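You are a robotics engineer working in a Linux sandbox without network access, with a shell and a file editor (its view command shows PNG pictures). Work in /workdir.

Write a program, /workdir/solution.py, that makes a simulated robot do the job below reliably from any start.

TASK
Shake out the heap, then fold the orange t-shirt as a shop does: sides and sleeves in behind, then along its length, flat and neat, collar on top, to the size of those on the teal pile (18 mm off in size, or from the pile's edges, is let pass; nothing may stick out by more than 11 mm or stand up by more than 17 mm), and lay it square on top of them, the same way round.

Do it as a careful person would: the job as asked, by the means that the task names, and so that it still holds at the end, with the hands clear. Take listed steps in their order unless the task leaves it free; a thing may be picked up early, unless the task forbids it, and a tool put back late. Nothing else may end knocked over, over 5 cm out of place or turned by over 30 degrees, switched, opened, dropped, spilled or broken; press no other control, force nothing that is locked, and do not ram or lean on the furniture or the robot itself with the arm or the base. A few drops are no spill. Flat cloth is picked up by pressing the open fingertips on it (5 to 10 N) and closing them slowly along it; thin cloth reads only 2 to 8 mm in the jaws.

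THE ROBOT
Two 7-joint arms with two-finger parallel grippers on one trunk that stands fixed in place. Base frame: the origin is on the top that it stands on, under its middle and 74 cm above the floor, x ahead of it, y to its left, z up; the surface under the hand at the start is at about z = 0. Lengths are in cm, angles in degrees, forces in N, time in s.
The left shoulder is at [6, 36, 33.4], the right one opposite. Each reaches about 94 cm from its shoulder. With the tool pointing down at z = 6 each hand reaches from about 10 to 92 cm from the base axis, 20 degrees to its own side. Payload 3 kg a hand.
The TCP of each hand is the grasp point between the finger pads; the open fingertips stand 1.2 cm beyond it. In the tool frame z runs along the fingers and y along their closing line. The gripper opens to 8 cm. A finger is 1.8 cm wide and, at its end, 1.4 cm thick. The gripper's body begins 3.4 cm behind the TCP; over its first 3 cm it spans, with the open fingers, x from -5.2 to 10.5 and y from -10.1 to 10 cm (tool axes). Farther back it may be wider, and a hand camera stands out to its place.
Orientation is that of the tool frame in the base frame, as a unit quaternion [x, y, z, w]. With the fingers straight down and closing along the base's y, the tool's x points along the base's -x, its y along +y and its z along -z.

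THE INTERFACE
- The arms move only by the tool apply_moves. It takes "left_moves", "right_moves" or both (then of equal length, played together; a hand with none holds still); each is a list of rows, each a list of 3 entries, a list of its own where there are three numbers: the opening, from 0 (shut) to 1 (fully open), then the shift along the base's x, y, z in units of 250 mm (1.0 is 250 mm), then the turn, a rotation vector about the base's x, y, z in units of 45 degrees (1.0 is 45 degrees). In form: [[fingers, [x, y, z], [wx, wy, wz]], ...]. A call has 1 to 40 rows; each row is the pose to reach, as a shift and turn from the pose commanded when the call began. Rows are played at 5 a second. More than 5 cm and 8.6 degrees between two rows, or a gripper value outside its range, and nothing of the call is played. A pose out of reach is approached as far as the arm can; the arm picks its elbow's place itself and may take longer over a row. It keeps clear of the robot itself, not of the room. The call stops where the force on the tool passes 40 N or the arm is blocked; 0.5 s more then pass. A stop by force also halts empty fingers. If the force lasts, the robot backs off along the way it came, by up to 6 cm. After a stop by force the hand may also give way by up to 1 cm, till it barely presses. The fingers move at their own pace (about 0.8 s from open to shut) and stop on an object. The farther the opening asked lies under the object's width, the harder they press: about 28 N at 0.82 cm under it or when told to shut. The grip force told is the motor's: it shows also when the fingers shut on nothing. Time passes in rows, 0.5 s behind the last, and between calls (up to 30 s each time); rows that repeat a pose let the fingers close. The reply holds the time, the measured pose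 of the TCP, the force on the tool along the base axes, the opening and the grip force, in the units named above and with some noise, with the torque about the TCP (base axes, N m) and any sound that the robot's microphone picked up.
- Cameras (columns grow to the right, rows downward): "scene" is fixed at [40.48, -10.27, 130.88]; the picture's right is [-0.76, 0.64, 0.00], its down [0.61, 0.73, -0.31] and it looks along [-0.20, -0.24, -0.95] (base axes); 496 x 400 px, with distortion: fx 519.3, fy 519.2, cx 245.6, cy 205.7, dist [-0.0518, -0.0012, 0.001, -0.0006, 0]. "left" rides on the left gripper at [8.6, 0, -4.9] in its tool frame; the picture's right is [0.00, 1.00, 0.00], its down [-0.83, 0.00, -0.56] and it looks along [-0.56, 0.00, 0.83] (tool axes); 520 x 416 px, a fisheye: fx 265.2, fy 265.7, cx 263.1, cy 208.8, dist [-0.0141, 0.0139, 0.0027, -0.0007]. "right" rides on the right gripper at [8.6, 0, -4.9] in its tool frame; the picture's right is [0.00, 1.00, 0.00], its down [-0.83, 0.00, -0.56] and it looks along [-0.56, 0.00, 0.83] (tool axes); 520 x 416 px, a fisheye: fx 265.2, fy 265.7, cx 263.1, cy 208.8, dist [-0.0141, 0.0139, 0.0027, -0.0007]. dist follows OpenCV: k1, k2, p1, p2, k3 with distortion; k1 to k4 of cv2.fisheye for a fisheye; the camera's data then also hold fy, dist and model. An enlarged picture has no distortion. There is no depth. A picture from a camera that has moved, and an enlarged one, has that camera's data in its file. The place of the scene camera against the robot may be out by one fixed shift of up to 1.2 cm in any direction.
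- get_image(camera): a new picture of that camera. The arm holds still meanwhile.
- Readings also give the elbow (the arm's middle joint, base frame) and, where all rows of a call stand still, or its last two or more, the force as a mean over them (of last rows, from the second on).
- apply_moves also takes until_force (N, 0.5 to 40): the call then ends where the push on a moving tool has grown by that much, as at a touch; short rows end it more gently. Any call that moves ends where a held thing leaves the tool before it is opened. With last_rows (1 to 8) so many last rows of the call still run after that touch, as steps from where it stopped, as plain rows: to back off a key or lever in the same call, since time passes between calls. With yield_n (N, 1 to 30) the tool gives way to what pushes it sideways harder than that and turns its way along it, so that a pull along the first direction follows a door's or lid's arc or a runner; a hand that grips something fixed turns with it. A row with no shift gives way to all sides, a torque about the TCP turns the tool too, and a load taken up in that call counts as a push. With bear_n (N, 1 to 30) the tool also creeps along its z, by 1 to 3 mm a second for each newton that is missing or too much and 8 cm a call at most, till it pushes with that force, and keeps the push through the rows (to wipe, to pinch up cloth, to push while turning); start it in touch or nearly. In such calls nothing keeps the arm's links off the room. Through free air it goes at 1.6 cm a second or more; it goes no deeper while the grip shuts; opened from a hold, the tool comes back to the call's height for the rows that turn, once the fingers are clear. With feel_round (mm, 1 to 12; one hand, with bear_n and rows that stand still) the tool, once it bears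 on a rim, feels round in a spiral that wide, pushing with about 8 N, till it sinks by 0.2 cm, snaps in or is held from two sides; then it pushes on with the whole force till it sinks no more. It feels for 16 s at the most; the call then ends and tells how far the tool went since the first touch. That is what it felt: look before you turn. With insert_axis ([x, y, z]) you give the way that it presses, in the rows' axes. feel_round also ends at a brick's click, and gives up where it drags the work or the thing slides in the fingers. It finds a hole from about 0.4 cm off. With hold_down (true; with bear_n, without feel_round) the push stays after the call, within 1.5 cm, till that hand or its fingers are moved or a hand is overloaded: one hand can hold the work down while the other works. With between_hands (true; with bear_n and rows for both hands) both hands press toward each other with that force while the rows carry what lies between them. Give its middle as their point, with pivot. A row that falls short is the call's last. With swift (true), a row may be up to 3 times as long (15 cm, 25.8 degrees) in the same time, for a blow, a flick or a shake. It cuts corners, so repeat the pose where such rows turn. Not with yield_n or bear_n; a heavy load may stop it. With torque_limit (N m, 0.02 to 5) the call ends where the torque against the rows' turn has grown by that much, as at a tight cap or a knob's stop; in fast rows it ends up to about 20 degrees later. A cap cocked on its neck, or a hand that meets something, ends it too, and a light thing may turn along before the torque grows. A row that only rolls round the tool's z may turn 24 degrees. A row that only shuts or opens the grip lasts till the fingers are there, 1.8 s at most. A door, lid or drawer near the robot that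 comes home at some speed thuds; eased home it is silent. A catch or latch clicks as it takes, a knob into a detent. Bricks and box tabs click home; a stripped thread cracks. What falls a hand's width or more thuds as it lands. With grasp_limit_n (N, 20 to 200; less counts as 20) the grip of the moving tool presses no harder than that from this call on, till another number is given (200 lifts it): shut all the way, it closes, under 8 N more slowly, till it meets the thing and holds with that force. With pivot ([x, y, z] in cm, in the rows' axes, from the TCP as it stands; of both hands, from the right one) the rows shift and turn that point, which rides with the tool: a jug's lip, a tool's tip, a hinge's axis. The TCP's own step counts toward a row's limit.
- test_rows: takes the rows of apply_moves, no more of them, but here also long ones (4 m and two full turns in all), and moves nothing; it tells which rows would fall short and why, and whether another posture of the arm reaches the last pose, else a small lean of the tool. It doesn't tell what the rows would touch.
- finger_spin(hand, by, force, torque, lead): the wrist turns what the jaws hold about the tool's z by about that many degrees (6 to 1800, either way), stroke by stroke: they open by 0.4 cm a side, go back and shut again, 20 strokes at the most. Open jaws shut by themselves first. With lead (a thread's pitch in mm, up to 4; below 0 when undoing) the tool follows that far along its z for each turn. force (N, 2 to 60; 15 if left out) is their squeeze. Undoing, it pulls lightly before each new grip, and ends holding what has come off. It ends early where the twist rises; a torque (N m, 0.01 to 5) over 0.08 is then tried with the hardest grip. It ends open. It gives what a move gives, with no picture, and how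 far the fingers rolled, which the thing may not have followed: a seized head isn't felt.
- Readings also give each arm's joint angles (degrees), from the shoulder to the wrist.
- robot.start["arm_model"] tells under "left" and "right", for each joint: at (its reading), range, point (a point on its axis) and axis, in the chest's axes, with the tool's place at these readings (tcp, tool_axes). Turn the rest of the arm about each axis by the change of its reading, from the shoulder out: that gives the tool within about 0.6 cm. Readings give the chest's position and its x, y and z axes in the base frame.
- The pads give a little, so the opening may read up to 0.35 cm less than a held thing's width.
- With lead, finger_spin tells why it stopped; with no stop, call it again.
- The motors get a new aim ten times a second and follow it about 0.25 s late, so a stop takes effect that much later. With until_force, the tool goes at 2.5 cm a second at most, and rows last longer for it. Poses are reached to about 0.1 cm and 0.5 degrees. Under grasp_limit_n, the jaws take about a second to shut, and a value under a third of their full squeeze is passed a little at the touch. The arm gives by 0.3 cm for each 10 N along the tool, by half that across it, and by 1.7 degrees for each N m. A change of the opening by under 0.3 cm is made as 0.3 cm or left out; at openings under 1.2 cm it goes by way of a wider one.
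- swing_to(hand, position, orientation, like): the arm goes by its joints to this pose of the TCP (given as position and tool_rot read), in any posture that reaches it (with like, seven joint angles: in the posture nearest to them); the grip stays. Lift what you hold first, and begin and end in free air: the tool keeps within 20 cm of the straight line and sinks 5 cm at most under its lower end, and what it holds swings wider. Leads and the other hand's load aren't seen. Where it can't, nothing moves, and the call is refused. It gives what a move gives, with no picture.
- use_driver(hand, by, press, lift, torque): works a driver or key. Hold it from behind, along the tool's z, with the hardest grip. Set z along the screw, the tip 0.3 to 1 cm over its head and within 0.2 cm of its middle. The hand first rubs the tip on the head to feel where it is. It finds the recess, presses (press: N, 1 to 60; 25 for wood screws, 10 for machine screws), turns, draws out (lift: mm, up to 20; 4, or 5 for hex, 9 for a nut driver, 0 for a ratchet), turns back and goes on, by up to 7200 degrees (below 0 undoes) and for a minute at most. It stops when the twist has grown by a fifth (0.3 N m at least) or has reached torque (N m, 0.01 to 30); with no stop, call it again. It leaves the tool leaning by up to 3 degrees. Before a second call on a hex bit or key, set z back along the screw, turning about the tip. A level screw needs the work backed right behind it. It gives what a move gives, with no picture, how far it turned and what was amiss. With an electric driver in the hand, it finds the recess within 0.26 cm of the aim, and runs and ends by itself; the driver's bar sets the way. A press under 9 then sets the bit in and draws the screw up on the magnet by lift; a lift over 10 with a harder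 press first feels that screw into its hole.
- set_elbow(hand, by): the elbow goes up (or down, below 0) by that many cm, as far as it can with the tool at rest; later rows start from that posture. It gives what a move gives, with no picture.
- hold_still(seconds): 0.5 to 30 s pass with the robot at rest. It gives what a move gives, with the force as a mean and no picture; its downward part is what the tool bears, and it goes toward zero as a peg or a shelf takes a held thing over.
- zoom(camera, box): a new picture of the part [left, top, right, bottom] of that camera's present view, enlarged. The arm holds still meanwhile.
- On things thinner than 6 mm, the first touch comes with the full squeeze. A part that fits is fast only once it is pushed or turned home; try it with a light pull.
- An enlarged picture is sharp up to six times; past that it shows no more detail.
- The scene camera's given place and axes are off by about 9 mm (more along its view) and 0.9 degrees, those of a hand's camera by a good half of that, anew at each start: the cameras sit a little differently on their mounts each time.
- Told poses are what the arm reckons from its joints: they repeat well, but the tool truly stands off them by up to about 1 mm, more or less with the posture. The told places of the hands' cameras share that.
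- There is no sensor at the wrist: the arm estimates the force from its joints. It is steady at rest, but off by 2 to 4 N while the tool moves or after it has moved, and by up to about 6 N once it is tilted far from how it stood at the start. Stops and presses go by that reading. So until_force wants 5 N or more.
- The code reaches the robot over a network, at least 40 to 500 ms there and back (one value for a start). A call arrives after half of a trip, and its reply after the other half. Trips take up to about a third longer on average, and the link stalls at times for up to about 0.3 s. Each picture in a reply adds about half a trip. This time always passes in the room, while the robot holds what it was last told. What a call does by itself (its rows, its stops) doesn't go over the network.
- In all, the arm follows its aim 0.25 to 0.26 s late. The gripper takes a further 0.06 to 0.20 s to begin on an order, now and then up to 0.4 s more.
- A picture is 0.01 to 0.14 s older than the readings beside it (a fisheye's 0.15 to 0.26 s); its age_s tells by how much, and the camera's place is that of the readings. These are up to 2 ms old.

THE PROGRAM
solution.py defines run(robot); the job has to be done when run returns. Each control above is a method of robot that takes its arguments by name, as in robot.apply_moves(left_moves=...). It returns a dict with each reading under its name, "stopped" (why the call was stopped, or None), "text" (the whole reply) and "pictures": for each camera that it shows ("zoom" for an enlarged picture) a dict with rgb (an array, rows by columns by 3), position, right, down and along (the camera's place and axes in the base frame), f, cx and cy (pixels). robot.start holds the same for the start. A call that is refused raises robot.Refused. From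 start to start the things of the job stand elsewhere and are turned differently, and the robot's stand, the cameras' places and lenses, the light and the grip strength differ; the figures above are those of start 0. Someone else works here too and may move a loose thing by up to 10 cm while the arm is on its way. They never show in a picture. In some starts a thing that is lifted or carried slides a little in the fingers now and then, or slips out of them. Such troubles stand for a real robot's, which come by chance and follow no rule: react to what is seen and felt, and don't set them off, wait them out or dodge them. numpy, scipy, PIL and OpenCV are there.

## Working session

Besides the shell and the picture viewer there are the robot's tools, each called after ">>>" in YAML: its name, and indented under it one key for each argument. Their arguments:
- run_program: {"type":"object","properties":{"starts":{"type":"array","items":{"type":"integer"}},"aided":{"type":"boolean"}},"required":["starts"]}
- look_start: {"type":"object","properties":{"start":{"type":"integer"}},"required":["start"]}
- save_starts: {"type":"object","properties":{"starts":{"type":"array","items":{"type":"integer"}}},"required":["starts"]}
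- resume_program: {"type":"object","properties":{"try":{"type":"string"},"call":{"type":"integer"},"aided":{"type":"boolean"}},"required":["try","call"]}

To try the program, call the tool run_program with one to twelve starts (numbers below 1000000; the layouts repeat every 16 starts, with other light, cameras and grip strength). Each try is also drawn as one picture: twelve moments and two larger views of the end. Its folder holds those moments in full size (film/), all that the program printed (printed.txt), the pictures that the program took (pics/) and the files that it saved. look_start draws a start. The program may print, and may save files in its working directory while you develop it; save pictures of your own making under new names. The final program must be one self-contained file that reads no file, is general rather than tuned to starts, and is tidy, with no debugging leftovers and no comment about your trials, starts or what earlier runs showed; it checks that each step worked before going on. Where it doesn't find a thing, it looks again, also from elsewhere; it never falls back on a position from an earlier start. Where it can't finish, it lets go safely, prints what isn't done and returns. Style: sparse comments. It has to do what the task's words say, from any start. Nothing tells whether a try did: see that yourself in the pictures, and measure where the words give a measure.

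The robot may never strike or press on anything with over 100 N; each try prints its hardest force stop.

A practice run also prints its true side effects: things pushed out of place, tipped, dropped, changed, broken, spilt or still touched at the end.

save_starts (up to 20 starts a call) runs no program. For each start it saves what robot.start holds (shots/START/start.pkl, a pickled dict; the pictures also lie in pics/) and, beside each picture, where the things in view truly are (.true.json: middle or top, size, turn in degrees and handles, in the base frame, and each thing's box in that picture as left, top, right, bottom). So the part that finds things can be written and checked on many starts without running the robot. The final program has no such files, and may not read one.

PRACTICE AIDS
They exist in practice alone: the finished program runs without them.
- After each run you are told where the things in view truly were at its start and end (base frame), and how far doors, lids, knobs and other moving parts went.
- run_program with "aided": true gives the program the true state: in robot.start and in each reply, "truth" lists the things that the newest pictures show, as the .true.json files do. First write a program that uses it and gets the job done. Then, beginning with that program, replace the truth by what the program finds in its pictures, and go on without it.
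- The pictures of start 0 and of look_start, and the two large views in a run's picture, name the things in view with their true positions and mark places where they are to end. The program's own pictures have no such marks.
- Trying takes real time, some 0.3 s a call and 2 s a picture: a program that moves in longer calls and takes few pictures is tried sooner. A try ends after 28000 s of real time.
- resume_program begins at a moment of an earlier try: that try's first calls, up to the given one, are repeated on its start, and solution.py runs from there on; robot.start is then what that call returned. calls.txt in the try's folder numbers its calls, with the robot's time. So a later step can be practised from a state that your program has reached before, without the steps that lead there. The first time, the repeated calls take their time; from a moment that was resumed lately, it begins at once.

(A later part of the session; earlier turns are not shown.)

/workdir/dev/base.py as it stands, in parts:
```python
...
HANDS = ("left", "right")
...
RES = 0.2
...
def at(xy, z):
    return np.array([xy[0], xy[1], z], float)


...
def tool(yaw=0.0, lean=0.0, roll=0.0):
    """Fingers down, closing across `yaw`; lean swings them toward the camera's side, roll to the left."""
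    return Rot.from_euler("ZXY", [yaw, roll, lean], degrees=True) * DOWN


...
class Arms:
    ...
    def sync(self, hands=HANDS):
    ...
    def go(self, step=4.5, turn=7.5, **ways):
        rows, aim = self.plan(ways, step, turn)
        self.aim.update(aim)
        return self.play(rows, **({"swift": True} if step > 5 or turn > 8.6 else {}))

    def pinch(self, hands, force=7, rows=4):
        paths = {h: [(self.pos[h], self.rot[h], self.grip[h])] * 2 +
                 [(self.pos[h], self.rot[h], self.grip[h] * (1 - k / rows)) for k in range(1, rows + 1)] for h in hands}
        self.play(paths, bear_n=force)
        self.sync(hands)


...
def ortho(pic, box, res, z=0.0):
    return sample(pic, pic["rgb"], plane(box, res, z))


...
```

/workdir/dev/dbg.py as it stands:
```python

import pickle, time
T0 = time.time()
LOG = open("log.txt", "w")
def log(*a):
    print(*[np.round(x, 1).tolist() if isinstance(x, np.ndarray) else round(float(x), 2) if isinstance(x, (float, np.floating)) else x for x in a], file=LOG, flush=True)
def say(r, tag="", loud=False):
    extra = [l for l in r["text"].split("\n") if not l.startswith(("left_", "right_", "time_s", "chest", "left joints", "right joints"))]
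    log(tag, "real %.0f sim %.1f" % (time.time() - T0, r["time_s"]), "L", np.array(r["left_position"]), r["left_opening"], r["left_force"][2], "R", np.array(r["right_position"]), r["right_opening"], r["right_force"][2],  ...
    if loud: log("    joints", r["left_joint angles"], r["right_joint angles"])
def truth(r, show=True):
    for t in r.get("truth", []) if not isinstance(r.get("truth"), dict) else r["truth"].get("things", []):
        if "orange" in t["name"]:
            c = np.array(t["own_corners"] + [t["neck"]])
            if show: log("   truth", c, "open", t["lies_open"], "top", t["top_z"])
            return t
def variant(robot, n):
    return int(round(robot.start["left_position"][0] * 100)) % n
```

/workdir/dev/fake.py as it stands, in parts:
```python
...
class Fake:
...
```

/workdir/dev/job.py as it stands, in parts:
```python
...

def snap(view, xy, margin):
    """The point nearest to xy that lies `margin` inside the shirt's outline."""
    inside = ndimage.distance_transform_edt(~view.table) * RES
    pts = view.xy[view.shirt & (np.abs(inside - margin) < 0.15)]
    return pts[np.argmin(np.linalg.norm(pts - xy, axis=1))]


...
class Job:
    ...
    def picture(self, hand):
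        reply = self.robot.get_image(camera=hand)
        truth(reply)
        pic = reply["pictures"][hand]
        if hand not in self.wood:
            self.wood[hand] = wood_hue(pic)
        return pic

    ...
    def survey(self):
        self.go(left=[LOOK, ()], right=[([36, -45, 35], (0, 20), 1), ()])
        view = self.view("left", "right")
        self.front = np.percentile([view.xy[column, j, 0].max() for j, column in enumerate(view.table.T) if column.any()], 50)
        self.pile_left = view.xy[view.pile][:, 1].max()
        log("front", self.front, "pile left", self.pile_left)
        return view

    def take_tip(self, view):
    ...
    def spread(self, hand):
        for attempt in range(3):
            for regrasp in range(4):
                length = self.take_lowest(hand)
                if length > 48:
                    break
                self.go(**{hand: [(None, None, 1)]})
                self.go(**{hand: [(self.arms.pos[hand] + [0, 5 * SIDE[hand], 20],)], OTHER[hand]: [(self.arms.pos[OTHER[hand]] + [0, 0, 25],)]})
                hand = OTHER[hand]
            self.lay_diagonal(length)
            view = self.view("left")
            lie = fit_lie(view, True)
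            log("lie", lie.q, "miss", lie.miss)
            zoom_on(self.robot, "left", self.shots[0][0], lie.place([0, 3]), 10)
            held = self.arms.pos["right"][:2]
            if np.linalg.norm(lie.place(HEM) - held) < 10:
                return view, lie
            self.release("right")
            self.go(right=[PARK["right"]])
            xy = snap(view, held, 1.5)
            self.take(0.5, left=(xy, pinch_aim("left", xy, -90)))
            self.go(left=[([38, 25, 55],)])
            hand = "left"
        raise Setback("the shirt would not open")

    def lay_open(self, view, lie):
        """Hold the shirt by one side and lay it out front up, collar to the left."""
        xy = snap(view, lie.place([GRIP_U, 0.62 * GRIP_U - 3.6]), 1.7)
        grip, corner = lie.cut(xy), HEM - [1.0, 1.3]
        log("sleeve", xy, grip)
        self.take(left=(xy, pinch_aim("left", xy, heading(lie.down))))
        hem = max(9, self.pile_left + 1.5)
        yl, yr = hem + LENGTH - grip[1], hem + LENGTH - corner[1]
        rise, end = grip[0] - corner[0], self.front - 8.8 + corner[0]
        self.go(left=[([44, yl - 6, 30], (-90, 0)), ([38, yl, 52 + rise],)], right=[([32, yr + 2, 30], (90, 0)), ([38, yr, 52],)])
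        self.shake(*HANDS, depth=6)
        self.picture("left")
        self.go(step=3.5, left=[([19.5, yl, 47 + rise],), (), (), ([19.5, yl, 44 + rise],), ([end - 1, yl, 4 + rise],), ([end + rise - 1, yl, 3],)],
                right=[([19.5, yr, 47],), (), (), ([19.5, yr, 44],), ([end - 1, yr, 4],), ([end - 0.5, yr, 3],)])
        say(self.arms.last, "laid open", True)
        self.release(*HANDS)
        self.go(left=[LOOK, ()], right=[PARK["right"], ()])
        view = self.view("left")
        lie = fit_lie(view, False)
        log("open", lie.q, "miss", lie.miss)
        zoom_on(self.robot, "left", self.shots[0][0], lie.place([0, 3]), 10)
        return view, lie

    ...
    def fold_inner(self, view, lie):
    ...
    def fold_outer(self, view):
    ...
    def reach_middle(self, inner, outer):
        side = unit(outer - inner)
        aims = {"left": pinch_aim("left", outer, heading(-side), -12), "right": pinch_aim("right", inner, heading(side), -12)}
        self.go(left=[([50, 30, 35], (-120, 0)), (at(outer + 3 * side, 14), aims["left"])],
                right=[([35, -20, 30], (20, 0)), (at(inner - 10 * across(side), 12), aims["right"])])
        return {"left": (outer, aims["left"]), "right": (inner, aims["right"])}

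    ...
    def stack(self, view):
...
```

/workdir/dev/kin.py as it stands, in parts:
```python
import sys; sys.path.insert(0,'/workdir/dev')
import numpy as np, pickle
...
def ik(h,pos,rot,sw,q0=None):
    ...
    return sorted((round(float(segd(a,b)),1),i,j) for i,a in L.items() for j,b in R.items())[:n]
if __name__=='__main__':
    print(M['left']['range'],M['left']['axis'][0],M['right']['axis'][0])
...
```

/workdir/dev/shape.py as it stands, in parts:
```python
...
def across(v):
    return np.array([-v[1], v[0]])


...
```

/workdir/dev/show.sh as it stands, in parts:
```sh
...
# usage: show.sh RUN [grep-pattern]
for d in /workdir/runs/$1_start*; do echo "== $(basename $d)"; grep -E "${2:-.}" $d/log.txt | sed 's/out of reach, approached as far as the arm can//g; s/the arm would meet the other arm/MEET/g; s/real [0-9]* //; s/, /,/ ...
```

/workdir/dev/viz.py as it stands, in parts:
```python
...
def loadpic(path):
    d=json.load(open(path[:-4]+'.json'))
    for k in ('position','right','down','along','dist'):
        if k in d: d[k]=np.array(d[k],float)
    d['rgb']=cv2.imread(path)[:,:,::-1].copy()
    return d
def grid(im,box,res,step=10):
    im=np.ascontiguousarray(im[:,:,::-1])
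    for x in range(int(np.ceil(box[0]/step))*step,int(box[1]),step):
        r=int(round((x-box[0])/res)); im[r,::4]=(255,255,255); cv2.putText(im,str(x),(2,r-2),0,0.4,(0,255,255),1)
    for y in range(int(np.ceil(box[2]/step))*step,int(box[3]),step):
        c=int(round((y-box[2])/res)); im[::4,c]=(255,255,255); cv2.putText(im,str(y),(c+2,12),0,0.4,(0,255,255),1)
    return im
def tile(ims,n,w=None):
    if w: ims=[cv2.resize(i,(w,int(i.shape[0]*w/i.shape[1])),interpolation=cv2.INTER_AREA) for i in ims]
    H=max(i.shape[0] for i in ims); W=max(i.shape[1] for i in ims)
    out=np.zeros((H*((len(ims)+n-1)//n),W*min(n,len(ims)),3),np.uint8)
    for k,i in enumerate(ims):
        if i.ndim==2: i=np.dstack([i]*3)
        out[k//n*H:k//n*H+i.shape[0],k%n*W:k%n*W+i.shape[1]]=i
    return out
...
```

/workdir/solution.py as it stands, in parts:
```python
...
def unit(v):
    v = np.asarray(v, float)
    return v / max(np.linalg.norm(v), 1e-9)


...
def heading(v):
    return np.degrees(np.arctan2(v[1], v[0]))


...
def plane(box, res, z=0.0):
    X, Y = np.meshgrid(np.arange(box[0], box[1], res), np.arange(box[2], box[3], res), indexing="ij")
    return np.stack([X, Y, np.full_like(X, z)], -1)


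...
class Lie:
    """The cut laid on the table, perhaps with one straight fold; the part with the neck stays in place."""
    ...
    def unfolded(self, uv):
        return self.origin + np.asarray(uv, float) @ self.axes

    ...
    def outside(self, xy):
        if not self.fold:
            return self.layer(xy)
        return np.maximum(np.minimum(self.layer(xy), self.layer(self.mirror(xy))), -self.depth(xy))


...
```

```bash
cd /workdir; python - <<'EOF'
import sys; sys.path.insert(0,'/workdir/dev')
from kin import *
for h,p,a,sws in(('right',[34,12,20],(0,-12),(12,)),('left',[50,33,18],(-180,-12),(20,))):
    for sw in sws:
        q,c=ik(h,np.array(p,float),tool(*a),sw); print(h,p,sw,q.round().astype(int).tolist(),round(c,3))
s=open('dev/base.py').read()
s=s.replace('''    def pinch(self''','''    def swing(self, hand, pos, aim, like):
        """Go to a pose in free air and arrive there in a given posture."""
        try:
            self.last = self.robot.swing_to(hand=hand, position=[float(v) for v in pos], orientation=tool(*aim).as_quat().tolist(), like=like)
        except self.robot.Refused:
            log("swing refused", hand)
            return self.go(**{hand: [(pos, aim)]})
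        self.aim[hand] = np.r_[aim, 0][:3].astype(float)
        self.sync([hand])
        say(self.last, "swing", True)
        return not self.last["stopped"]

    def pinch(self''')
open('dev/base.py','w').write(s)
s=open('dev/job.py').read()
s=s.replace('''        self.go(left=[([50, 30, 35], (-120, 0)), (at(outer + 3 * side, 14), aims["left"])],
                right=[([35, -20, 30], (20, 0)), (at(inner - 10 * across(side), 12), aims["right"])])
''','''        self.arms.swing("left", [50, 33, 18], (-180, -12), [-70, 24, 72, 140, -25, 52, -160])
        self.arms.swing("right", [34, 12, 20], (0, -12), [25, 17, 36, 124, -33, 45, 87])
        self.go(left=[(at(outer + 2 * side, 12), aims["left"])], right=[(at(inner - 8 * across(side), 10), aims["right"])])
''')
open('dev/job.py','w').write(s)
EOF
cat > dev/main.py <<'EOF'

def run(robot):
    global MODE
    k = variant(robot, 3)
    MODE = "D" if k == 1 else "A"
    log("MODE", MODE)
    job = Job(robot)
    try:
        hand = job.take_tip(job.survey())
        view, lie = job.spread(hand)
        view, lie = job.lay_open(view, lie)
        view = job.fold_inner(view, lie)
        view = job.fold_outer(view)
        job.stack(view)
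    except Setback as e:
        print("setback", e)
        for h in HANDS:
            job.picture(h)
EOF
cat > dev/build.sh <<'EOF'
#!/bin/bash
cd /workdir/dev; cat base.py shape.py dbg.py job.py ${1:-main.py} > ../solution.py; python -m pyflakes ../solution.py 2>/dev/null; python -m py_compile ../solution.py
EOF
chmod +x dev/build.sh; dev/build.sh
```

```text
right [34, 12, 20] 12 [12, 15, 51, 128, -35, 42, 87] 0.0
left [50, 33, 18] 20 [-81, 20, 84, 138, -23, 55, -159] 0.001
```

```bash
cd /workdir; sed -i 's/\[-70, 24, 72, 140, -25, 52, -160\]/[-81, 20, 84, 138, -23, 55, -159]/; s/\[25, 17, 36, 124, -33, 45, 87\]/[12, 15, 51, 128, -35, 42, 87]/' dev/job.py; dev/build.sh; cat >> dev/fake.py <<'EOF'
    def zoom(s, camera, box): return {'pictures':{'zoom':s.r['pictures']['left']}}
    def swing_to(s, hand, position, orientation, like):
        s.r=dict(s.r); s.r[hand+'_position']=position; s.r[hand+'_tool_rot']=orientation; return s.r
EOF
cat > dev/smoke.py <<'EOF'
import sys,os; sys.path.insert(0,'/workdir/dev'); os.chdir('/tmp/w')
import fake, numpy as np, types
ns={}; exec(open('/workdir/solution.py').read(),ns); S=types.SimpleNamespace(**ns)
P=S.plane(S.BOX,S.RES); xy=P[...,:2]
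def mk(mask):
    v=types.SimpleNamespace(xy=xy); top=(xy[...,0]<52.3)&(xy[...,1]<71)&(xy[...,1]>-88)
    v.pile=(abs(xy[...,0]-32)<12)&(abs(xy[...,1]+9)<11); v.shirt=mask&top; v.table=top&~mask&~v.pile; return v
def lie(q): return S.Lie(q).outside(xy.reshape(-1,2)).reshape(xy.shape[:2])<0
def rect(x0,x1,y0,y1): return (xy[...,0]>x0)&(xy[...,0]<x1)&(xy[...,1]>y0)&(xy[...,1]<y1)
L=S.Lie([27,40,-140,1,0]); a,b=L.unfolded([[-27.3,11.5],[16.6,47.4]]); n=S.across(S.unit(b-a)); n*=np.sign(n@(L.origin-a))
views=[mk(rect(16,36,-55,-38)),mk(rect(33,43,18,45)),mk(lie([27,40,-140,1,0,S.heading(n),(a-L.q[:2])@n])),mk(lie([43,33,-90,1,0])),mk(rect(26,55,9,56)),mk(rect(26,47,9,56)),mk(rect(26,47,9,56)),mk(rect(26,47,9,56))]
def view(self,*h,z=0):
    self.shots=[(self.robot.start['pictures']['left'],0)]; return views.pop(0)
S.Job.view=view; S.Job.hang_length=lambda s,w:53
r=fake.Fake(0); ns['run'](r); print(r.r['time_s']); print(open('log.txt').read()[-2500:])
EOF
python dev/smoke.py | grep -v joints | cut -c1-200
```

```text
139.99999999999994
 163.3, -20.5, 72.2, -0.7]
length 53
tail [37.9, 18.4] [37.9, 20.2]
pinch real 0 sim 35.2 L [38.0, 46.0, 29.0] 0.4 0.0 R [37.9, 20.2, 2.1] 0.4 0.0  
lie [27.0, 40.0, 220.0, 1.0, 0.0, 0.9, -7.9] miss 0.0
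sleeve [51.8, 37.2] [18.1, 6.5]
pinch real 2 sim 57.8 L [51.8, 37.2, 2.1] 0.4 0.0 R [19.5, 10.0, 3.5] 0.4 0.0  
laid open real 2 sim 69.2 L [60.5, 49.9, 3.0] 0.4 0.0 R [58.5, 10.3, 3.0] 0.4 0.0  
open [43.0, 33.0, 269.9, 1.0, 0.0] miss 0.0
pinch real 3 sim 81.0 L [32.5, 52.1, 2.1] 0.4 0.0 R [32.9, 11.4, 2.1] 0.4 0.0  
inner real 3 sim 86.0 L [27.2, 51.7, 2.6] 0.4 0.0 R [27.2, 11.0, 2.6] 0.4 0.0  
inner edge [25.9, 30.8] -90.0
pinch real 3 sim 98.0 L [47.0, 53.5, 2.1] 0.4 0.0 R [45.9, 11.0, 2.1] 0.4 0.0  
outer real 3 sim 104.0 L [46.3, 53.5, 2.6] 0.4 0.0 R [45.2, 11.0, 2.6] 0.4 0.0  
strip [25.9, 31.4] [46.9, 31.4] width 21.0 -90.0 -90.0 length 46.8
pile [31.9, -9.1] [21.8, 23.8] 90.0
swing real 3 sim 113.2 L [50.0, 33.0, 18.0] 8.0 0.0 R [30.0, -60.0, 40.0] 8.0 0.0  
swing real 3 sim 113.2 L [50.0, 33.0, 18.0] 8.0 0.0 R [34.0, 12.0, 20.0] 8.0 0.0  
pinch real 3 sim 118.0 L [44.6, 31.4, 2.7] 0.4 0.0 R [28.2, 31.4, 2.7] 0.4 0.0  
over real 3 sim 128.0 L [21.6, -0.9, 32.1] 0.4 0.0 R [21.6, -17.3, 32.1] 0.4 0.0  
stacked real 3 sim 132.4 L [43.6, -0.9, 6.9] 0.4 0.0 R [43.6, -17.3, 6.9] 0.4 0.0  
```

```bash
cd /workdir; python - <<'EOF'
s=open('dev/job.py').read()
s=s.replace('''def snap(view, xy, margin):
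    """The point nearest to xy that lies `margin` inside the shirt's outline."""
    inside = ndimage.distance_transform_edt(~view.table) * RES
    pts = view.xy[view.shirt & (np.abs(inside - margin) < 0.15)]''','''def snap(view, xy, margin, front):
    """The point nearest to xy that lies `margin` inside the shirt's outline and well on the table."""
    inside = ndimage.distance_transform_edt(~view.table) * RES
    pts = view.xy[view.shirt & (np.abs(inside - margin) < 0.15) & (view.xy[..., 0] < front - 2.8)]''')
s=s.replace("snap(view, held, 1.5)","snap(view, held, 1.5, self.front)").replace("- 3.6]), 1.7)","- 3.6]), 1.7, self.front)")
open('dev/job.py','w').write(s)
EOF
dev/build.sh; python dev/smoke.py | head -1
```

```text
140.59999999999994
```

>>> run_program:
  starts: [0,3,9,13,6,1]
  aided: true

```text
start 0: the program ran to its end; ended at 192 s after 71 calls; force stops 0; side effects: none; picture: runs/013_start0/film.png
truly, at the start (base frame, cm): orange t-shirt middle [26.2, -45.4, 3.6], its own corners (two of the hem, then the upper outer ends) [[26.6, -38.1, 0.3], [28.3, -46.6, 2.0], [16.1, -47.0, 0.1], [33.9, -40.0, 0.1]], the middle of its top edge [21.4, -54.7, 0.3], 17% lying open; folded teal t-shirt middle [32.2, -9.6, 3.1], turned 72.0 degrees; folded teal t-shirt middle [31.2, -9.7, 1.0], turned 69.0 degrees
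truly, at the end (base frame, cm): orange t-shirt middle [32.5, -8.6, 4.9], its own corners (two of the hem, then the upper outer ends) [[22.4, -18.0, 0.6], [30.7, 3.9, 1.4], [27.2, 0.1, 4.7], [22.7, -16.8, 4.6]], the middle of its top edge [21.4, -1.4, 3.2], 35% lying open; folded teal t-shirt middle [32.2, -9.6, 3.1], turned 72.0 degrees; folded teal t-shirt middle [31.2, -9.7, 1.0], turned 69.0 degrees

start 3: the program ran to its end; ended at 53 s after 20 calls; force stops 0; side effects: tee is still touched; picture: runs/013_start3/film.png
truly, at the start (base frame, cm): orange t-shirt middle [26.2, -45.4, 3.6], its own corners (two of the hem, then the upper outer ends) [[26.6, -38.1, 0.3], [28.3, -46.6, 2.0], [16.1, -47.0, 0.1], [33.9, -40.0, 0.1]], the middle of its top edge [21.4, -54.7, 0.3], 17% lying open; folded teal t-shirt middle [33.7, -15.7, 3.1], turned 91.0 degrees; folded teal t-shirt middle [32.9, -16.2, 1.0], turned 88.0 degrees
truly, at the end (base frame, cm): orange t-shirt middle [40.1, 7.8, 16.3], its own corners (two of the hem, then the upper outer ends) [[39.3, 3.5, 17.0], [41.9, 2.9, 39.6], [46.6, 3.6, 6.6], [40.0, 19.2, 0.1]], the middle of its top edge [40.5, 5.3, 0.7], 10% lying open
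setback stopped in row 17 (left hand): the held thing left the tool; the commanded pose is now the measured one

start 9: the program ran to its end; ended at 207 s after 71 calls; force stops 0; side effects: none; picture: runs/013_start9/film.png
truly, at the start (base frame, cm): orange t-shirt middle [26.2, -45.4, 3.6], its own corners (two of the hem, then the upper outer ends) [[26.6, -38.1, 0.3], [28.3, -46.6, 2.0], [16.1, -47.0, 0.1], [33.9, -40.0, 0.1]], the middle of its top edge [21.4, -54.7, 0.3], 17% lying open; folded teal t-shirt middle [27.8, -6.1, 3.1], turned 111.0 degrees; folded teal t-shirt middle [27.0, -7.2, 1.0], turned 108.0 degrees
truly, at the end (base frame, cm): orange t-shirt middle [26.3, -5.1, 5.3], its own corners (two of the hem, then the upper outer ends) [[30.7, -17.0, 3.8], [22.9, -0.7, 4.8], [20.8, -4.4, 4.3], [21.6, -15.0, 4.3]], the middle of its top edge [13.5, -5.4, 0.6], 35% lying open; folded teal t-shirt middle [27.8, -6.1, 3.1], turned 111.0 degrees; folded teal t-shirt middle [27.0, -7.2, 1.0], turned 108.0 degrees

start 13: the program ran to its end; ended at 182 s after 75 calls; force stops 0; side effects: tee is still touched; picture: runs/013_start13/film.png
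truly, at the start (base frame, cm): orange t-shirt middle [26.2, -45.4, 3.6], its own corners (two of the hem, then the upper outer ends) [[26.6, -38.1, 0.3], [28.3, -46.6, 2.0], [16.1, -47.0, 0.1], [33.9, -40.0, 0.1]], the middle of its top edge [21.4, -54.7, 0.3], 17% lying open; folded teal t-shirt middle [32.9, -14.5, 3.1], turned 70.0 degrees; folded teal t-shirt middle [31.9, -14.7, 1.0], turned 67.0 degrees
truly, at the end (base frame, cm): orange t-shirt middle [48.2, 30.7, -4.6], its own corners (two of the hem, then the upper outer ends) [[55.1, 12.6, -21.8], [45.6, 8.6, 0.2], [27.9, 42.7, 0.8], [53.0, 43.5, -23.9]], the middle of its top edge [49.3, 49.9, 0.2], 42% lying open; folded teal t-shirt middle [32.9, -14.5, 3.1], turned 70.0 degrees; folded teal t-shirt middle [31.9, -14.7, 1.0], turned 67.0 degrees
setback stopped in row 4 (right hand): the held thing left the tool; the commanded pose is now the measured one

start 6: the program ran to its end; ended at 40 s after 19 calls; force stops 0; side effects: tee is still touched; picture: runs/013_start6/film.png
truly, at the start (base frame, cm): orange t-shirt middle [26.2, -45.4, 3.6], its own corners (two of the hem, then the upper outer ends) [[26.6, -38.1, 0.3], [28.3, -46.6, 2.0], [16.1, -47.0, 0.1], [33.9, -40.0, 0.1]], the middle of its top edge [21.4, -54.7, 0.3], 17% lying open; folded teal t-shirt middle [32.5, -4.5, 3.1], turned 107.0 degrees; folded teal t-shirt middle [31.5, -5.8, 1.0], turned 104.0 degrees
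truly, at the end (base frame, cm): orange t-shirt middle [40.3, 63.7, 22.4], its own corners (two of the hem, then the upper outer ends) [[43.1, 65.3, 29.8], [36.1, 67.1, 38.1], [31.0, 66.5, 7.6], [43.1, 54.4, 4.4]], the middle of its top edge [44.3, 69.0, 5.1], 13% lying open; folded teal t-shirt middle [32.5, -4.5, 3.1], turned 107.0 degrees
setback stopped in row 15 (right hand): the held thing left the tool; the commanded pose is now the measured one

start 1: the program ran to its end; ended at 44 s after 19 calls; force stops 0; side effects: tee is still touched; picture: runs/013_start1/film.png
truly, at the start (base frame, cm): orange t-shirt middle [26.2, -45.4, 3.6], its own corners (two of the hem, then the upper outer ends) [[26.6, -38.1, 0.3], [28.3, -46.6, 2.0], [16.1, -47.0, 0.1], [33.9, -40.0, 0.1]], the middle of its top edge [21.4, -54.7, 0.3], 17% lying open; folded teal t-shirt middle [32.4, -6.4, 3.1], turned 115.0 degrees; folded teal t-shirt middle [31.6, -7.3, 1.0], turned 112.0 degrees
truly, at the end (base frame, cm): orange t-shirt middle [39.6, 63.6, 19.2], its own corners (two of the hem, then the upper outer ends) [[42.6, 64.8, 29.0], [42.1, 65.9, 42.0], [42.0, 77.1, 8.8], [36.2, 49.3, 1.5]], the middle of its top edge [38.8, 70.2, 0.8], 14% lying open; folded teal t-shirt middle [32.4, -6.4, 3.1], turned 115.0 degrees
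setback stopped in row 16 (right hand): the held thing left the tool; the commanded pose is now the measured one
```

```bash
cd /workdir; for s in 0 9; do echo == $s; grep -v "joints" runs/013_start$s/log.txt | sed 's/, /,/g' | cut -c1-200; done
```

```text
== 0
MODE A
   truth [[26.6,-38.1,0.3],[28.3,-46.6,2.0],[16.1,-47.0,0.1],[33.9,-40.0,0.1],[21.4,-54.7,0.3]] open 0.17 top 13.2
   truth [[26.6,-38.1,0.3],[28.3,-46.6,2.0],[16.1,-47.0,0.1],[33.9,-40.0,0.1],[21.4,-54.7,0.3]] open 0.17 top 13.2
front 52.4 pile left 2.0
tip [34.9,-40.4]
pinch real 54 sim 15.7 L [35.0,-40.6,1.9] 0.22 5.1 R [25.0,-70.0,42.0] 8.0 0.0  
   truth [[40.8,30.7,27.4],[33.8,24.2,9.8],[41.2,28.4,11.9],[37.9,28.6,62.3],[36.5,36.4,35.5]] open 0.1 top 65.4
length 59.4
   truth [[38.7,37.9,0.7],[33.7,17.7,1.5],[40.9,26.6,0.1],[37.9,44.4,31.9],[37.1,47.0,4.2]] open 0.21 top 34.8
tail [35.0,18.5] [35.4,20.3]
pinch real 264 sim 46.7 L [38.0,46.1,35.1] 0.19 -0.2 R [35.5,20.4,1.5] 0.47 7.1  
   truth [[35.5,28.0,0.2],[17.5,4.8,1.7],[51.4,17.3,1.0],[15.5,43.7,1.3],[41.6,43.0,0.2]] open 0.61 top 4.0
lie [24.1,27.3,224.0,1.0,-0.0,3.2,-7.0] miss 0.09
sleeve [48.6,23.0] [19.8,8.9]
pinch real 445 sim 73.6 L [48.6,23.1,1.5] 0.19 5.8 R [19.4,6.7,3.3] 0.37 -0.4  
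   truth [[39.2,6.4,21.6],[36.1,8.4,50.0],[41.3,46.9,51.5],[35.2,37.9,8.4],[36.9,51.0,32.6]] open 0.12 top 55.3
laid open real 522 sim 86.5 L [62.3,47.5,2.8] 0.19 0.9 R [58.6,10.2,2.6] 0.37 -0.1  
   truth [[32.5,5.8,0.2],[53.5,9.1,-9.9],[54.0,43.7,-16.4],[17.4,38.0,1.0],[42.2,51.8,0.2]] open 0.68 top 2.8
open [43.9,29.8,276.7,1.0,-0.0] miss 0.06
pinch real 596 sim 104.6 L [31.7,46.3,1.7] 0.22 7.7 R [36.4,9.6,1.7] 0.74 7.4  
inner real 639 sim 110.5 L [27.3,47.9,2.4] 0.19 2.1 R [27.4,10.9,2.3] 0.68 0.4  
   truth [[29.1,8.5,0.2],[52.6,11.6,-2.9],[56.2,43.9,-10.1],[35.5,44.7,0.1],[36.5,49.4,0.2]] open 0.62 top 4.2
inner edge [27.2,27.9] -95.71
pinch real 692 sim 124.2 L [50.3,47.6,1.5] 0.31 6.9 R [45.6,11.1,1.8] 0.34 7.8  
outer real 742 sim 130.2 L [49.4,47.6,2.3] 0.31 0.7 R [45.0,11.2,2.4] 0.34 1.1  
   truth [[28.4,8.9,0.2],[39.5,12.6,1.8],[40.2,48.2,0.8],[35.5,44.6,0.1],[38.3,53.6,0.5]] open 0.48 top 4.2
strip [27.4,30.7] [46.4,29.1] width 19.06 -96.84 -92.86 length 46.31
   truth [[28.4,8.9,0.2],[39.5,12.6,1.8],[40.2,48.2,0.8],[35.5,44.6,0.1],[38.3,53.6,0.5]] open 0.48 top 4.2
pile [32.3,-9.9] [20.8,23.2] 70.64
swing real 776 sim 146.8 L [50.0,33.0,18.0] 8.0 0.5 R [29.9,-60.1,39.8] 8.0 -0.6  
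swing real 780 sim 150.8 L [50.0,33.0,18.0] 8.0 1.3 R [34.0,12.0,20.0] 8.0 -0.1  
pinch real 840 sim 161.4 L [44.0,29.3,1.8] 0.0 7.3 R [30.0,30.5,1.6] 0.19 8.0  
pinch real 883 sim 167.4 L [43.8,29.3,1.8] 0.31 6.3 R [30.0,30.5,1.6] 0.19 8.1  
over real 955 sim 177.3 L [24.9,0.4,31.9] 0.31 -1.2 R [20.2,-13.4,31.8] 0.15 1.4  
stacked real 1002 sim 182.5 L [45.7,-6.9,6.6] 0.31 0.7 R [41.0,-20.7,6.5] 0.15 1.0  
   truth [[22.4,-18.0,0.6],[30.7,3.9,1.4],[27.2,0.1,4.7],[22.7,-16.8,4.6],[21.4,-1.4,3.2]] open 0.35 top 9.4
== 9
MODE A
   truth [[26.6,-38.1,0.3],[28.3,-46.6,2.0],[16.1,-47.0,0.1],[33.9,-40.0,0.1],[21.4,-54.7,0.3]] open 0.17 top 13.2
   truth [[26.6,-38.1,0.3],[28.3,-46.6,2.0],[16.1,-47.0,0.1],[33.9,-40.0,0.1],[21.4,-54.7,0.3]] open 0.17 top 13.2
front 52.4 pile left 4.2
tip [34.7,-40.6]
pinch real 105 sim 20.6 L [34.7,-40.8,2.2] 0.33 7.1 R [25.0,-70.0,42.0] 7.99 0.2  
   truth [[31.3,30.7,31.4],[46.6,27.6,13.5],[37.3,29.9,15.3],[36.6,28.3,62.2],[39.0,37.7,37.9]] open 0.11 top 65.2
length 53.6
   truth [[31.5,33.9,0.7],[43.3,17.4,0.3],[37.7,24.3,0.4],[36.6,44.2,26.0],[40.4,44.8,1.9]] open 0.25 top 28.8
tail [43.5,18.0] [43.9,19.7]
pinch real 328 sim 51.9 L [38.0,46.1,29.2] 0.3 -0.6 R [44.0,19.8,1.5] 0.36 6.4  
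   truth [[35.9,29.3,0.5],[19.4,7.5,2.4],[54.5,20.9,-0.1],[20.7,56.6,0.1],[45.9,47.2,0.2]] open 0.68 top 3.0
lie [27.8,32.6,219.9,1.0,-0.0,1.1,-8.6] miss 0.04
sleeve [49.4,20.4] [23.1,14.9]
pinch real 494 sim 80.1 L [49.5,20.5,1.5] 0.2 6.9 R [19.4,9.6,3.2] 0.36 -0.1  
   truth [[39.6,8.5,21.3],[38.0,8.2,50.7],[39.6,41.2,56.7],[33.8,39.6,8.2],[43.3,47.9,31.7]] open 0.13 top 59.0
laid open real 579 sim 92.8 L [65.6,41.5,2.7] 0.2 0.1 R [58.6,10.2,2.6] 0.36 -1.2  
   truth [[34.7,7.7,0.2],[53.8,9.2,-11.0],[52.2,42.7,-14.3],[17.5,39.8,0.1],[43.6,47.0,0.2]] open 0.63 top 3.1
open [43.9,29.6,275.5,1.0,0.0] miss 0.14
pinch real 662 sim 111.5 L [31.5,45.1,1.7] 0.2 2.4 R [36.6,9.3,1.6] 0.43 7.3  
inner real 704 sim 117.4 L [27.3,47.0,2.4] 0.2 -0.1 R [27.3,10.9,2.3] 0.4 -0.3  
   truth [[28.7,9.6,0.6],[53.7,7.7,-1.9],[57.4,45.1,-9.1],[34.3,47.4,0.1],[38.0,46.9,0.2]] open 0.63 top 4.8
inner edge [26.9,27.2] -90.0
pinch real 783 sim 135.6 L [47.9,46.9,1.5] 0.3 6.5 R [47.0,9.9,1.7] 0.26 6.8  
outer real 833 sim 141.7 L [47.1,46.9,2.3] 0.3 0.1 R [46.2,9.9,2.3] 0.26 0.8  
   truth [[29.3,9.5,0.5],[41.7,8.9,0.2],[37.6,45.2,0.1],[34.3,47.4,0.1],[38.8,46.6,2.2]] open 0.44 top 6.0
strip [26.7,25.6] [45.4,26.5] width 18.69 -90.0 -84.29 length 43.71
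   truth [[29.3,9.5,0.5],[41.7,8.9,0.2],[37.6,45.2,0.1],[34.3,47.4,0.1],[38.8,46.6,2.2]] open 0.44 top 6.0
pile [27.8,-6.5] [23.1,20.7] 111.04
swing real 871 sim 158.8 L [50.0,33.0,18.1] 7.99 0.4 R [29.9,-60.1,39.6] 7.99 -0.2  
swing real 875 sim 162.7 L [50.0,33.0,18.0] 7.99 0.4 R [34.0,12.0,20.0] 7.99 -1.0  
pinch real 968 sim 177.0 L [42.9,26.3,1.8] 0.63 7.0 R [29.3,25.8,1.6] 0.0 7.1  
pinch real 1015 sim 182.3 L [42.9,26.3,1.8] 0.63 6.8 R [29.2,25.6,1.6] 0.3 5.8  
over real 1085 sim 192.3 L [15.5,-3.5,31.8] 0.4 -1.6 R [20.8,-16.8,31.7] 0.26 -0.5  
stacked real 1127 sim 197.1 L [36.1,4.4,6.6] 0.4 0.7 R [41.2,-8.9,6.6] 0.3 1.1  
   truth [[30.7,-17.0,3.8],[22.9,-0.7,4.8],[20.8,-4.4,4.3],[21.6,-15.0,4.3],[13.5,-5.4,0.6]] open 0.35 top 8.8
```

```bash
cd /workdir; cat > dev/sheet.py <<'EOF'
import sys; sys.path.insert(0,'/workdir/dev')
from viz import *
def sheet(paths,n=3,B=(5,62,-32,76),res=0.25,out='/workdir/pics/a.png',z=0.4):
    ims=[]
    for p in paths:
        pic=loadpic(p)
        if 'zoom' in p or 'scene' in p or pic['along'][2]>-0.6:
            im=pic['rgb'][:,:,::-1]; H=int((B[1]-B[0])/res); im=cv2.resize(im,(im.shape[1]*H//im.shape[0],H),interpolation=cv2.INTER_AREA)
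        else: im=grid(ortho(pic,B,res,z),B,res)
        im=np.clip(im*(105/max(40,np.median(im[im>8]))*0.8),0,255).astype(np.uint8).copy()
        cv2.putText(im,p.split('runs/')[1].replace('/pics/',' ')[:-4],(30,im.shape[0]-5),0,0.45,(255,255,255),1); ims.append(im)
    cv2.imwrite(out,tile(ims,n))
if __name__=='__main__':
    sheet([p for a in sys.argv[1:] for p in sorted(glob.glob('/workdir/runs/'+a))])
EOF
ls runs/013_start0/pics/*.png | xargs -n1 basename | tr '\n' ' '; python dev/sheet.py '013_start0/pics/0[0-9][1-9]*.png' '013_start0/pics/0[1-9]0*.png'
```

```text
000_left.png 000_right.png 000_scene.png 002_left.png 003_right.png 015_right.png 019_right.png 033_left.png 034_zoom.png 041_left.png 048_left.png 049_zoom.png 060_left.png 069_left.png 072_left.png 073_zoom.png 087_scene.png 094_left.png 095_zoom.png 
```

View /workdir/pics/a.png

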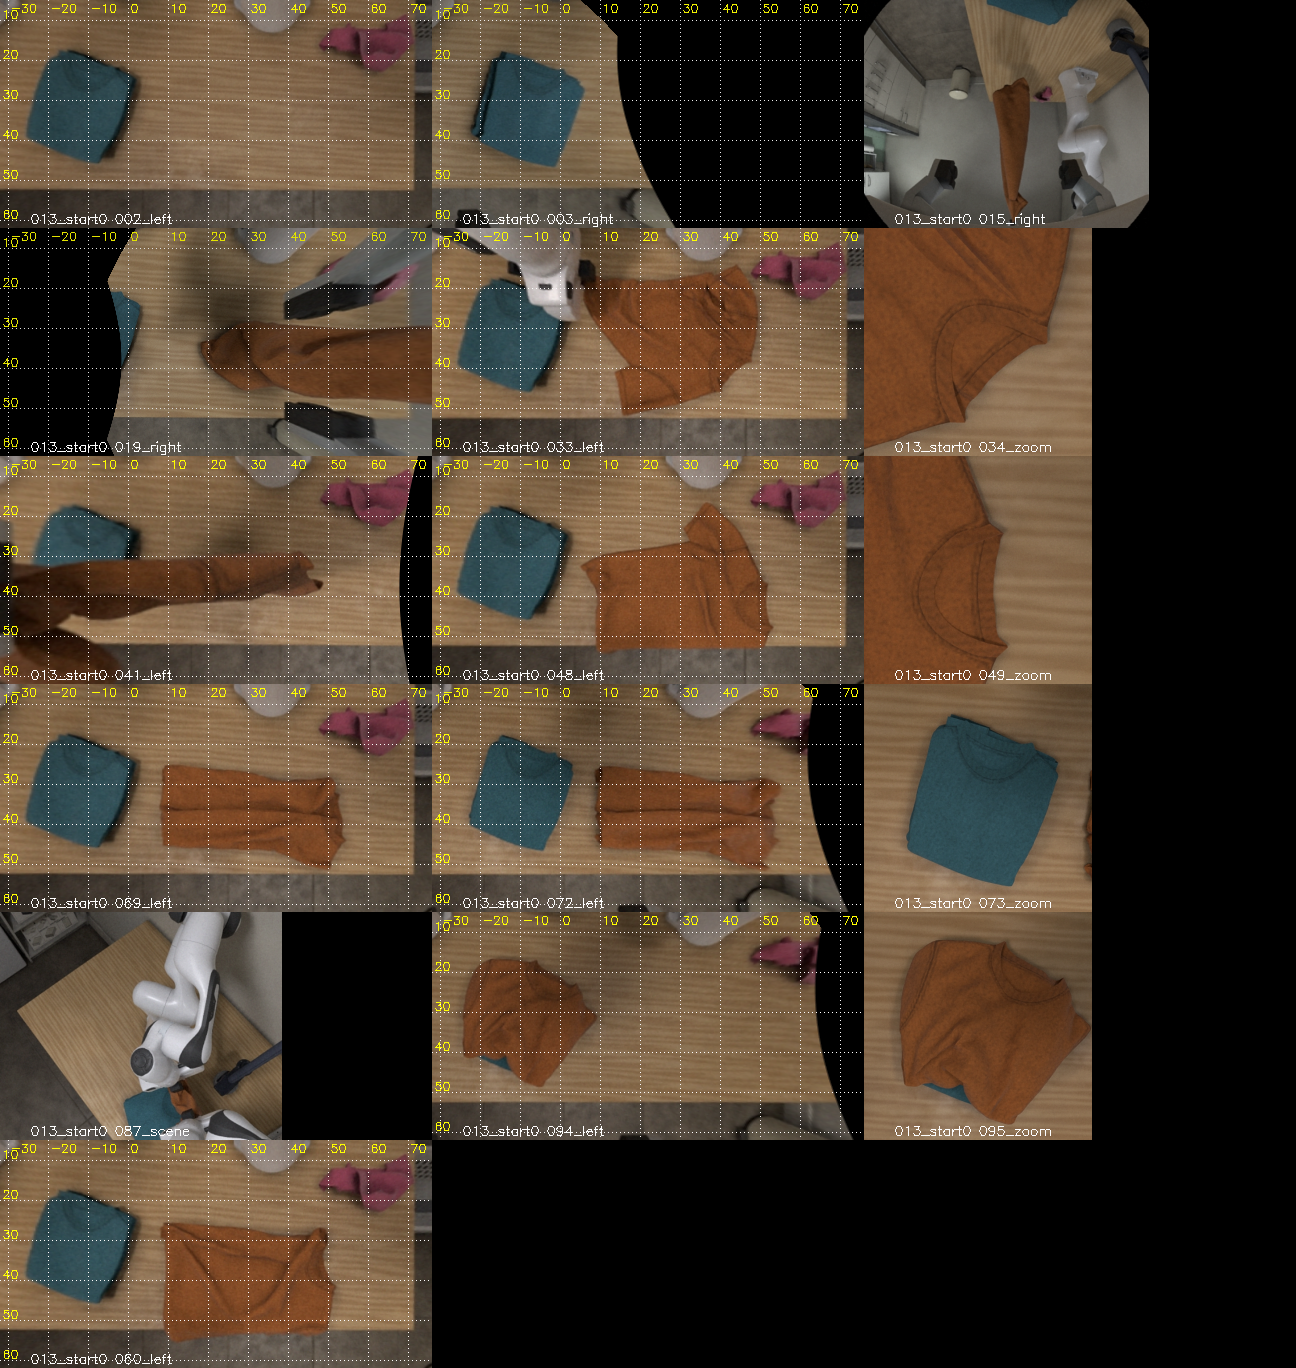

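```bash
cd /workdir; ls runs/013_start9/pics/*.png | xargs -n1 basename | tr '\n' ' '; python - <<'EOF'
import sys; sys.path.insert(0,'/workdir/dev')
from sheet import *
ps=[f'/workdir/runs/013_start0/pics/{n}_left.png' for n in('048','060','069')]
q=sorted(glob.glob('/workdir/runs/013_start9/pics/*_left.png')); print([p[-12:] for p in q])
sheet(ps+q[4:7],3,(12,58,0,60),0.14)
EOF
for s in 3 13 6 1; do echo == $s; grep -v "joints" runs/013_start$s/log.txt | tail -n +4 | sed 's/, /,/g; s/stopped in//; s/the commanded.*//' | cut -c1-170; done
```

```text
000_left.png 000_right.png 000_scene.png 002_left.png 003_right.png 016_right.png 020_right.png 034_left.png 035_zoom.png 042_left.png 049_left.png 050_zoom.png 060_left.png 070_left.png 073_left.png 074_zoom.png 088_scene.png 095_left.png 096_zoom.png ['000_left.png', '002_left.png', '034_left.png', '042_left.png', '049_left.png', '060_left.png', '070_left.png', '073_left.png', '095_left.png']
== 3
front 52.8 pile left -3.6
tip [35.1,-39.8]
pinch real 96 sim 19.8 L [35.2,-40.1,2.0] 0.32 7.3 R [25.0,-70.0,42.0] 8.01 -0.3  
   truth [[36.7,34.2,27.7],[41.8,23.2,9.5],[39.3,30.6,11.5],[38.1,29.3,62.7],[32.6,36.2,35.7]] open 0.1 top 65.1
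length 60.6
   truth [[36.3,39.7,1.1],[43.3,21.7,0.2],[41.5,31.2,0.1],[38.1,45.2,33.4],[36.7,49.8,5.6]] open 0.18 top 35.7
tail [43.0,22.5] [42.7,24.3]
pinch real 291 sim 48.2 L [38.0,46.2,35.9] 0.32 -1.8 R [42.8,24.4,1.6] 0.46 7.5  
SHORT real 323 sim 52.4 L [40.0,67.1,44.4] 0.0 -2.9 R [40.0,5.0,44.6] 0.37 -1.0  row 17 (left hand): the held thing left the tool; 
   truth [[39.9,-5.5,19.8],[42.0,2.4,40.0],[40.7,-14.5,12.5],[40.0,19.1,0.2],[40.6,5.0,0.5]] open 0.14 top 44.3
   truth [[39.9,4.8,16.9],[41.9,3.0,39.5],[44.7,0.0,6.9],[40.0,19.2,0.1],[40.4,5.4,0.9]] open 0.1 top 44.3
== 13
front 52.8 pile left -2.8
tip [35.5,-40.6]
pinch real 113 sim 19.3 L [35.6,-40.8,1.9] 0.29 7.1 R [25.0,-70.0,42.0] 7.99 1.2  
   truth [[34.3,22.0,28.9],[42.4,34.8,10.6],[35.5,28.1,12.9],[37.6,28.1,63.6],[37.4,37.4,36.9]] open 0.1 top 65.7
length 54.4
   truth [[35.1,27.6,3.4],[43.6,21.1,0.2],[34.9,17.2,0.3],[37.8,44.0,28.2],[36.8,44.3,1.2]] open 0.25 top 30.1
tail [33.4,17.5] [33.5,19.3]
pinch real 309 sim 46.2 L [38.0,46.0,30.2] 0.29 -1.3 R [33.6,19.4,1.6] 0.68 5.9  
   truth [[51.8,47.6,0.6],[50.9,12.2,0.3],[19.6,6.9,2.1],[20.6,55.1,1.4],[30.1,30.4,0.2]] open 0.67 top 3.8
lie [38.5,28.5,14.1,1.0,-0.0,90.3,-16.2] miss 0.11
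pinch real 486 sim 76.3 L [19.0,10.1,1.7] 0.65 7.1 R [37.9,-38.2,37.6] 7.96 0.3  
   truth [[45.8,35.8,16.3],[31.1,28.6,34.3],[38.3,25.9,65.3],[32.6,40.3,19.0],[38.1,28.9,42.7]] open 0.1 top 66.9
length 46.4
   truth [[45.8,21.0,0.2],[32.2,31.2,4.5],[38.2,41.9,21.7],[31.6,24.5,0.1],[39.9,37.7,2.8]] open 0.24 top 23.4
tail [44.1,20.2] [43.9,22.0]
pinch real 670 sim 101.6 L [37.8,46.0,22.2] 0.65 1.0 R [43.8,22.0,1.7] 0.68 6.9  
   truth [[39.6,22.1,63.0],[37.9,20.3,45.1],[39.1,28.4,17.6],[44.1,22.6,30.4],[33.7,26.5,22.3]] open 0.09 top 66.3
length 52.8
   truth [[39.1,5.2,25.6],[37.4,5.1,6.9],[38.8,33.0,0.1],[46.7,15.3,0.5],[32.8,23.0,0.2]] open 0.18 top 29.4
tail [39.0,33.7] [39.6,32.0]
pinch real 854 sim 126.5 L [39.5,32.0,1.5] 0.47 6.6 R [38.0,5.9,28.4] 0.65 -1.1  
   truth [[20.8,9.0,0.8],[30.0,25.4,0.9],[19.9,52.7,3.0],[51.4,18.5,1.0],[43.8,45.3,0.2]] open 0.61 top 4.2
lie [24.4,30.7,219.0,1.0,0.0,-5.4,-5.9] miss 0.05
sleeve [48.2,24.6] [19.9,8.9]
pinch real 1056 sim 151.8 L [48.2,24.7,1.5] 0.22 8.4 R [19.5,10.0,3.0] 0.65 -1.5  
   truth [[39.7,10.1,49.7],[39.3,10.6,31.2],[32.7,34.9,10.9],[40.7,47.1,49.9],[37.5,49.2,34.4]] open 0.14 top 55.5
laid open real 1129 sim 163.2 L [62.7,47.4,2.7] 0.22 2.4 R [59.2,10.2,2.6] 0.65 -0.9  
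   truth [[56.6,14.7,-19.3],[45.2,9.0,0.2],[21.4,37.3,1.2],[53.0,42.1,-21.2],[47.1,49.9,0.2]] open 0.52 top 2.5
open [49.3,29.4,282.4,1.0,0.0] miss 0.13
pinch real 1193 sim 180.7 L [34.8,44.6,1.7] 0.36 7.0 R [44.4,9.0,1.7] 0.72 7.4  
SHORT real 1202 sim 182.1 L [39.4,45.6,7.9] 0.36 -0.6 R [45.7,9.5,7.7] 0.0 -0.4  row 4 (right hand): the held thing left the tool; 
   truth [[55.0,12.9,-21.9],[45.6,8.6,0.2],[27.9,42.7,0.8],[52.9,43.5,-23.9],[49.3,49.9,0.2]] open 0.42 top 7.5
   truth [[55.0,12.6,-21.8],[45.6,8.6,0.2],[27.9,42.7,0.8],[53.0,43.6,-23.9],[49.3,49.9,0.2]] open 0.42 top 7.5
== 6
front 52.6 pile left 6.2
tip [35.7,-40.8]
pinch real 83 sim 13.2 L [44.0,33.0,48.0] 7.99 -0.7 R [35.7,-40.8,1.5] 0.31 7.2  
   truth [[40.3,26.8,27.5],[32.5,25.9,10.3],[44.9,20.6,14.0],[38.8,22.8,63.2],[44.6,27.6,39.0]] open 0.11 top 66.0
length 58.0
   truth [[43.3,20.4,4.8],[30.3,26.0,1.6],[42.3,13.4,0.4],[38.8,6.0,31.8],[46.3,10.1,7.8]] open 0.19 top 33.4
tail [37.6,28.5] [36.8,26.8]
pinch real 251 sim 35.9 L [36.9,26.8,2.0] 0.47 7.3 R [38.0,6.0,33.9] 0.31 -1.4  
SHORT real 285 sim 39.6 L [39.9,64.0,44.4] 0.47 -3.4 R [40.0,6.4,44.6] 0.05 -1.5  row 15 (right hand): the held thing left the tool; 
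   truth [[44.5,68.9,32.3],[35.7,67.2,39.7],[28.9,81.9,15.2],[42.0,58.6,4.9],[41.5,82.0,11.0]] open 0.19 top 45.3
   truth [[44.1,67.0,30.7],[35.9,66.9,38.4],[30.3,73.7,9.7],[40.6,57.1,3.7],[43.5,76.8,8.0]] open 0.17 top 45.3
== 1
front 53.0 pile left 3.8
tip [35.9,-40.6]
pinch real 82 sim 13.5 L [43.9,33.0,48.0] 8.0 -1.8 R [35.9,-40.6,1.5] 0.34 6.6  
   truth [[36.5,28.2,27.8],[31.3,21.2,10.9],[44.3,22.5,13.2],[38.0,22.8,62.8],[39.2,30.7,38.3]] open 0.11 top 65.5
length 56.0
   truth [[35.2,22.0,2.5],[36.8,25.3,0.3],[42.2,22.2,0.1],[37.4,6.1,29.0],[36.6,16.5,6.9]] open 0.21 top 31.0
tail [33.2,25.5] [33.2,23.7]
pinch real 267 sim 39.5 L [33.2,23.8,1.8] 0.62 7.1 R [38.0,6.0,31.7] 0.34 0.3  
SHORT real 306 sim 43.5 L [39.9,64.6,44.6] 0.43 -0.7 R [39.9,7.5,44.7] 0.0 -0.5  row 16 (right hand): the held thing left the tool; 
   truth [[42.9,68.2,30.5],[42.1,65.9,42.1],[40.3,88.5,18.8],[38.6,51.3,0.2],[39.3,71.1,0.2]] open 0.14 top 45.4
   truth [[43.9,66.5,29.4],[42.1,65.9,42.0],[41.5,84.8,14.4],[40.3,48.9,2.8],[38.8,70.9,0.3]] open 0.17 top 45.4
```

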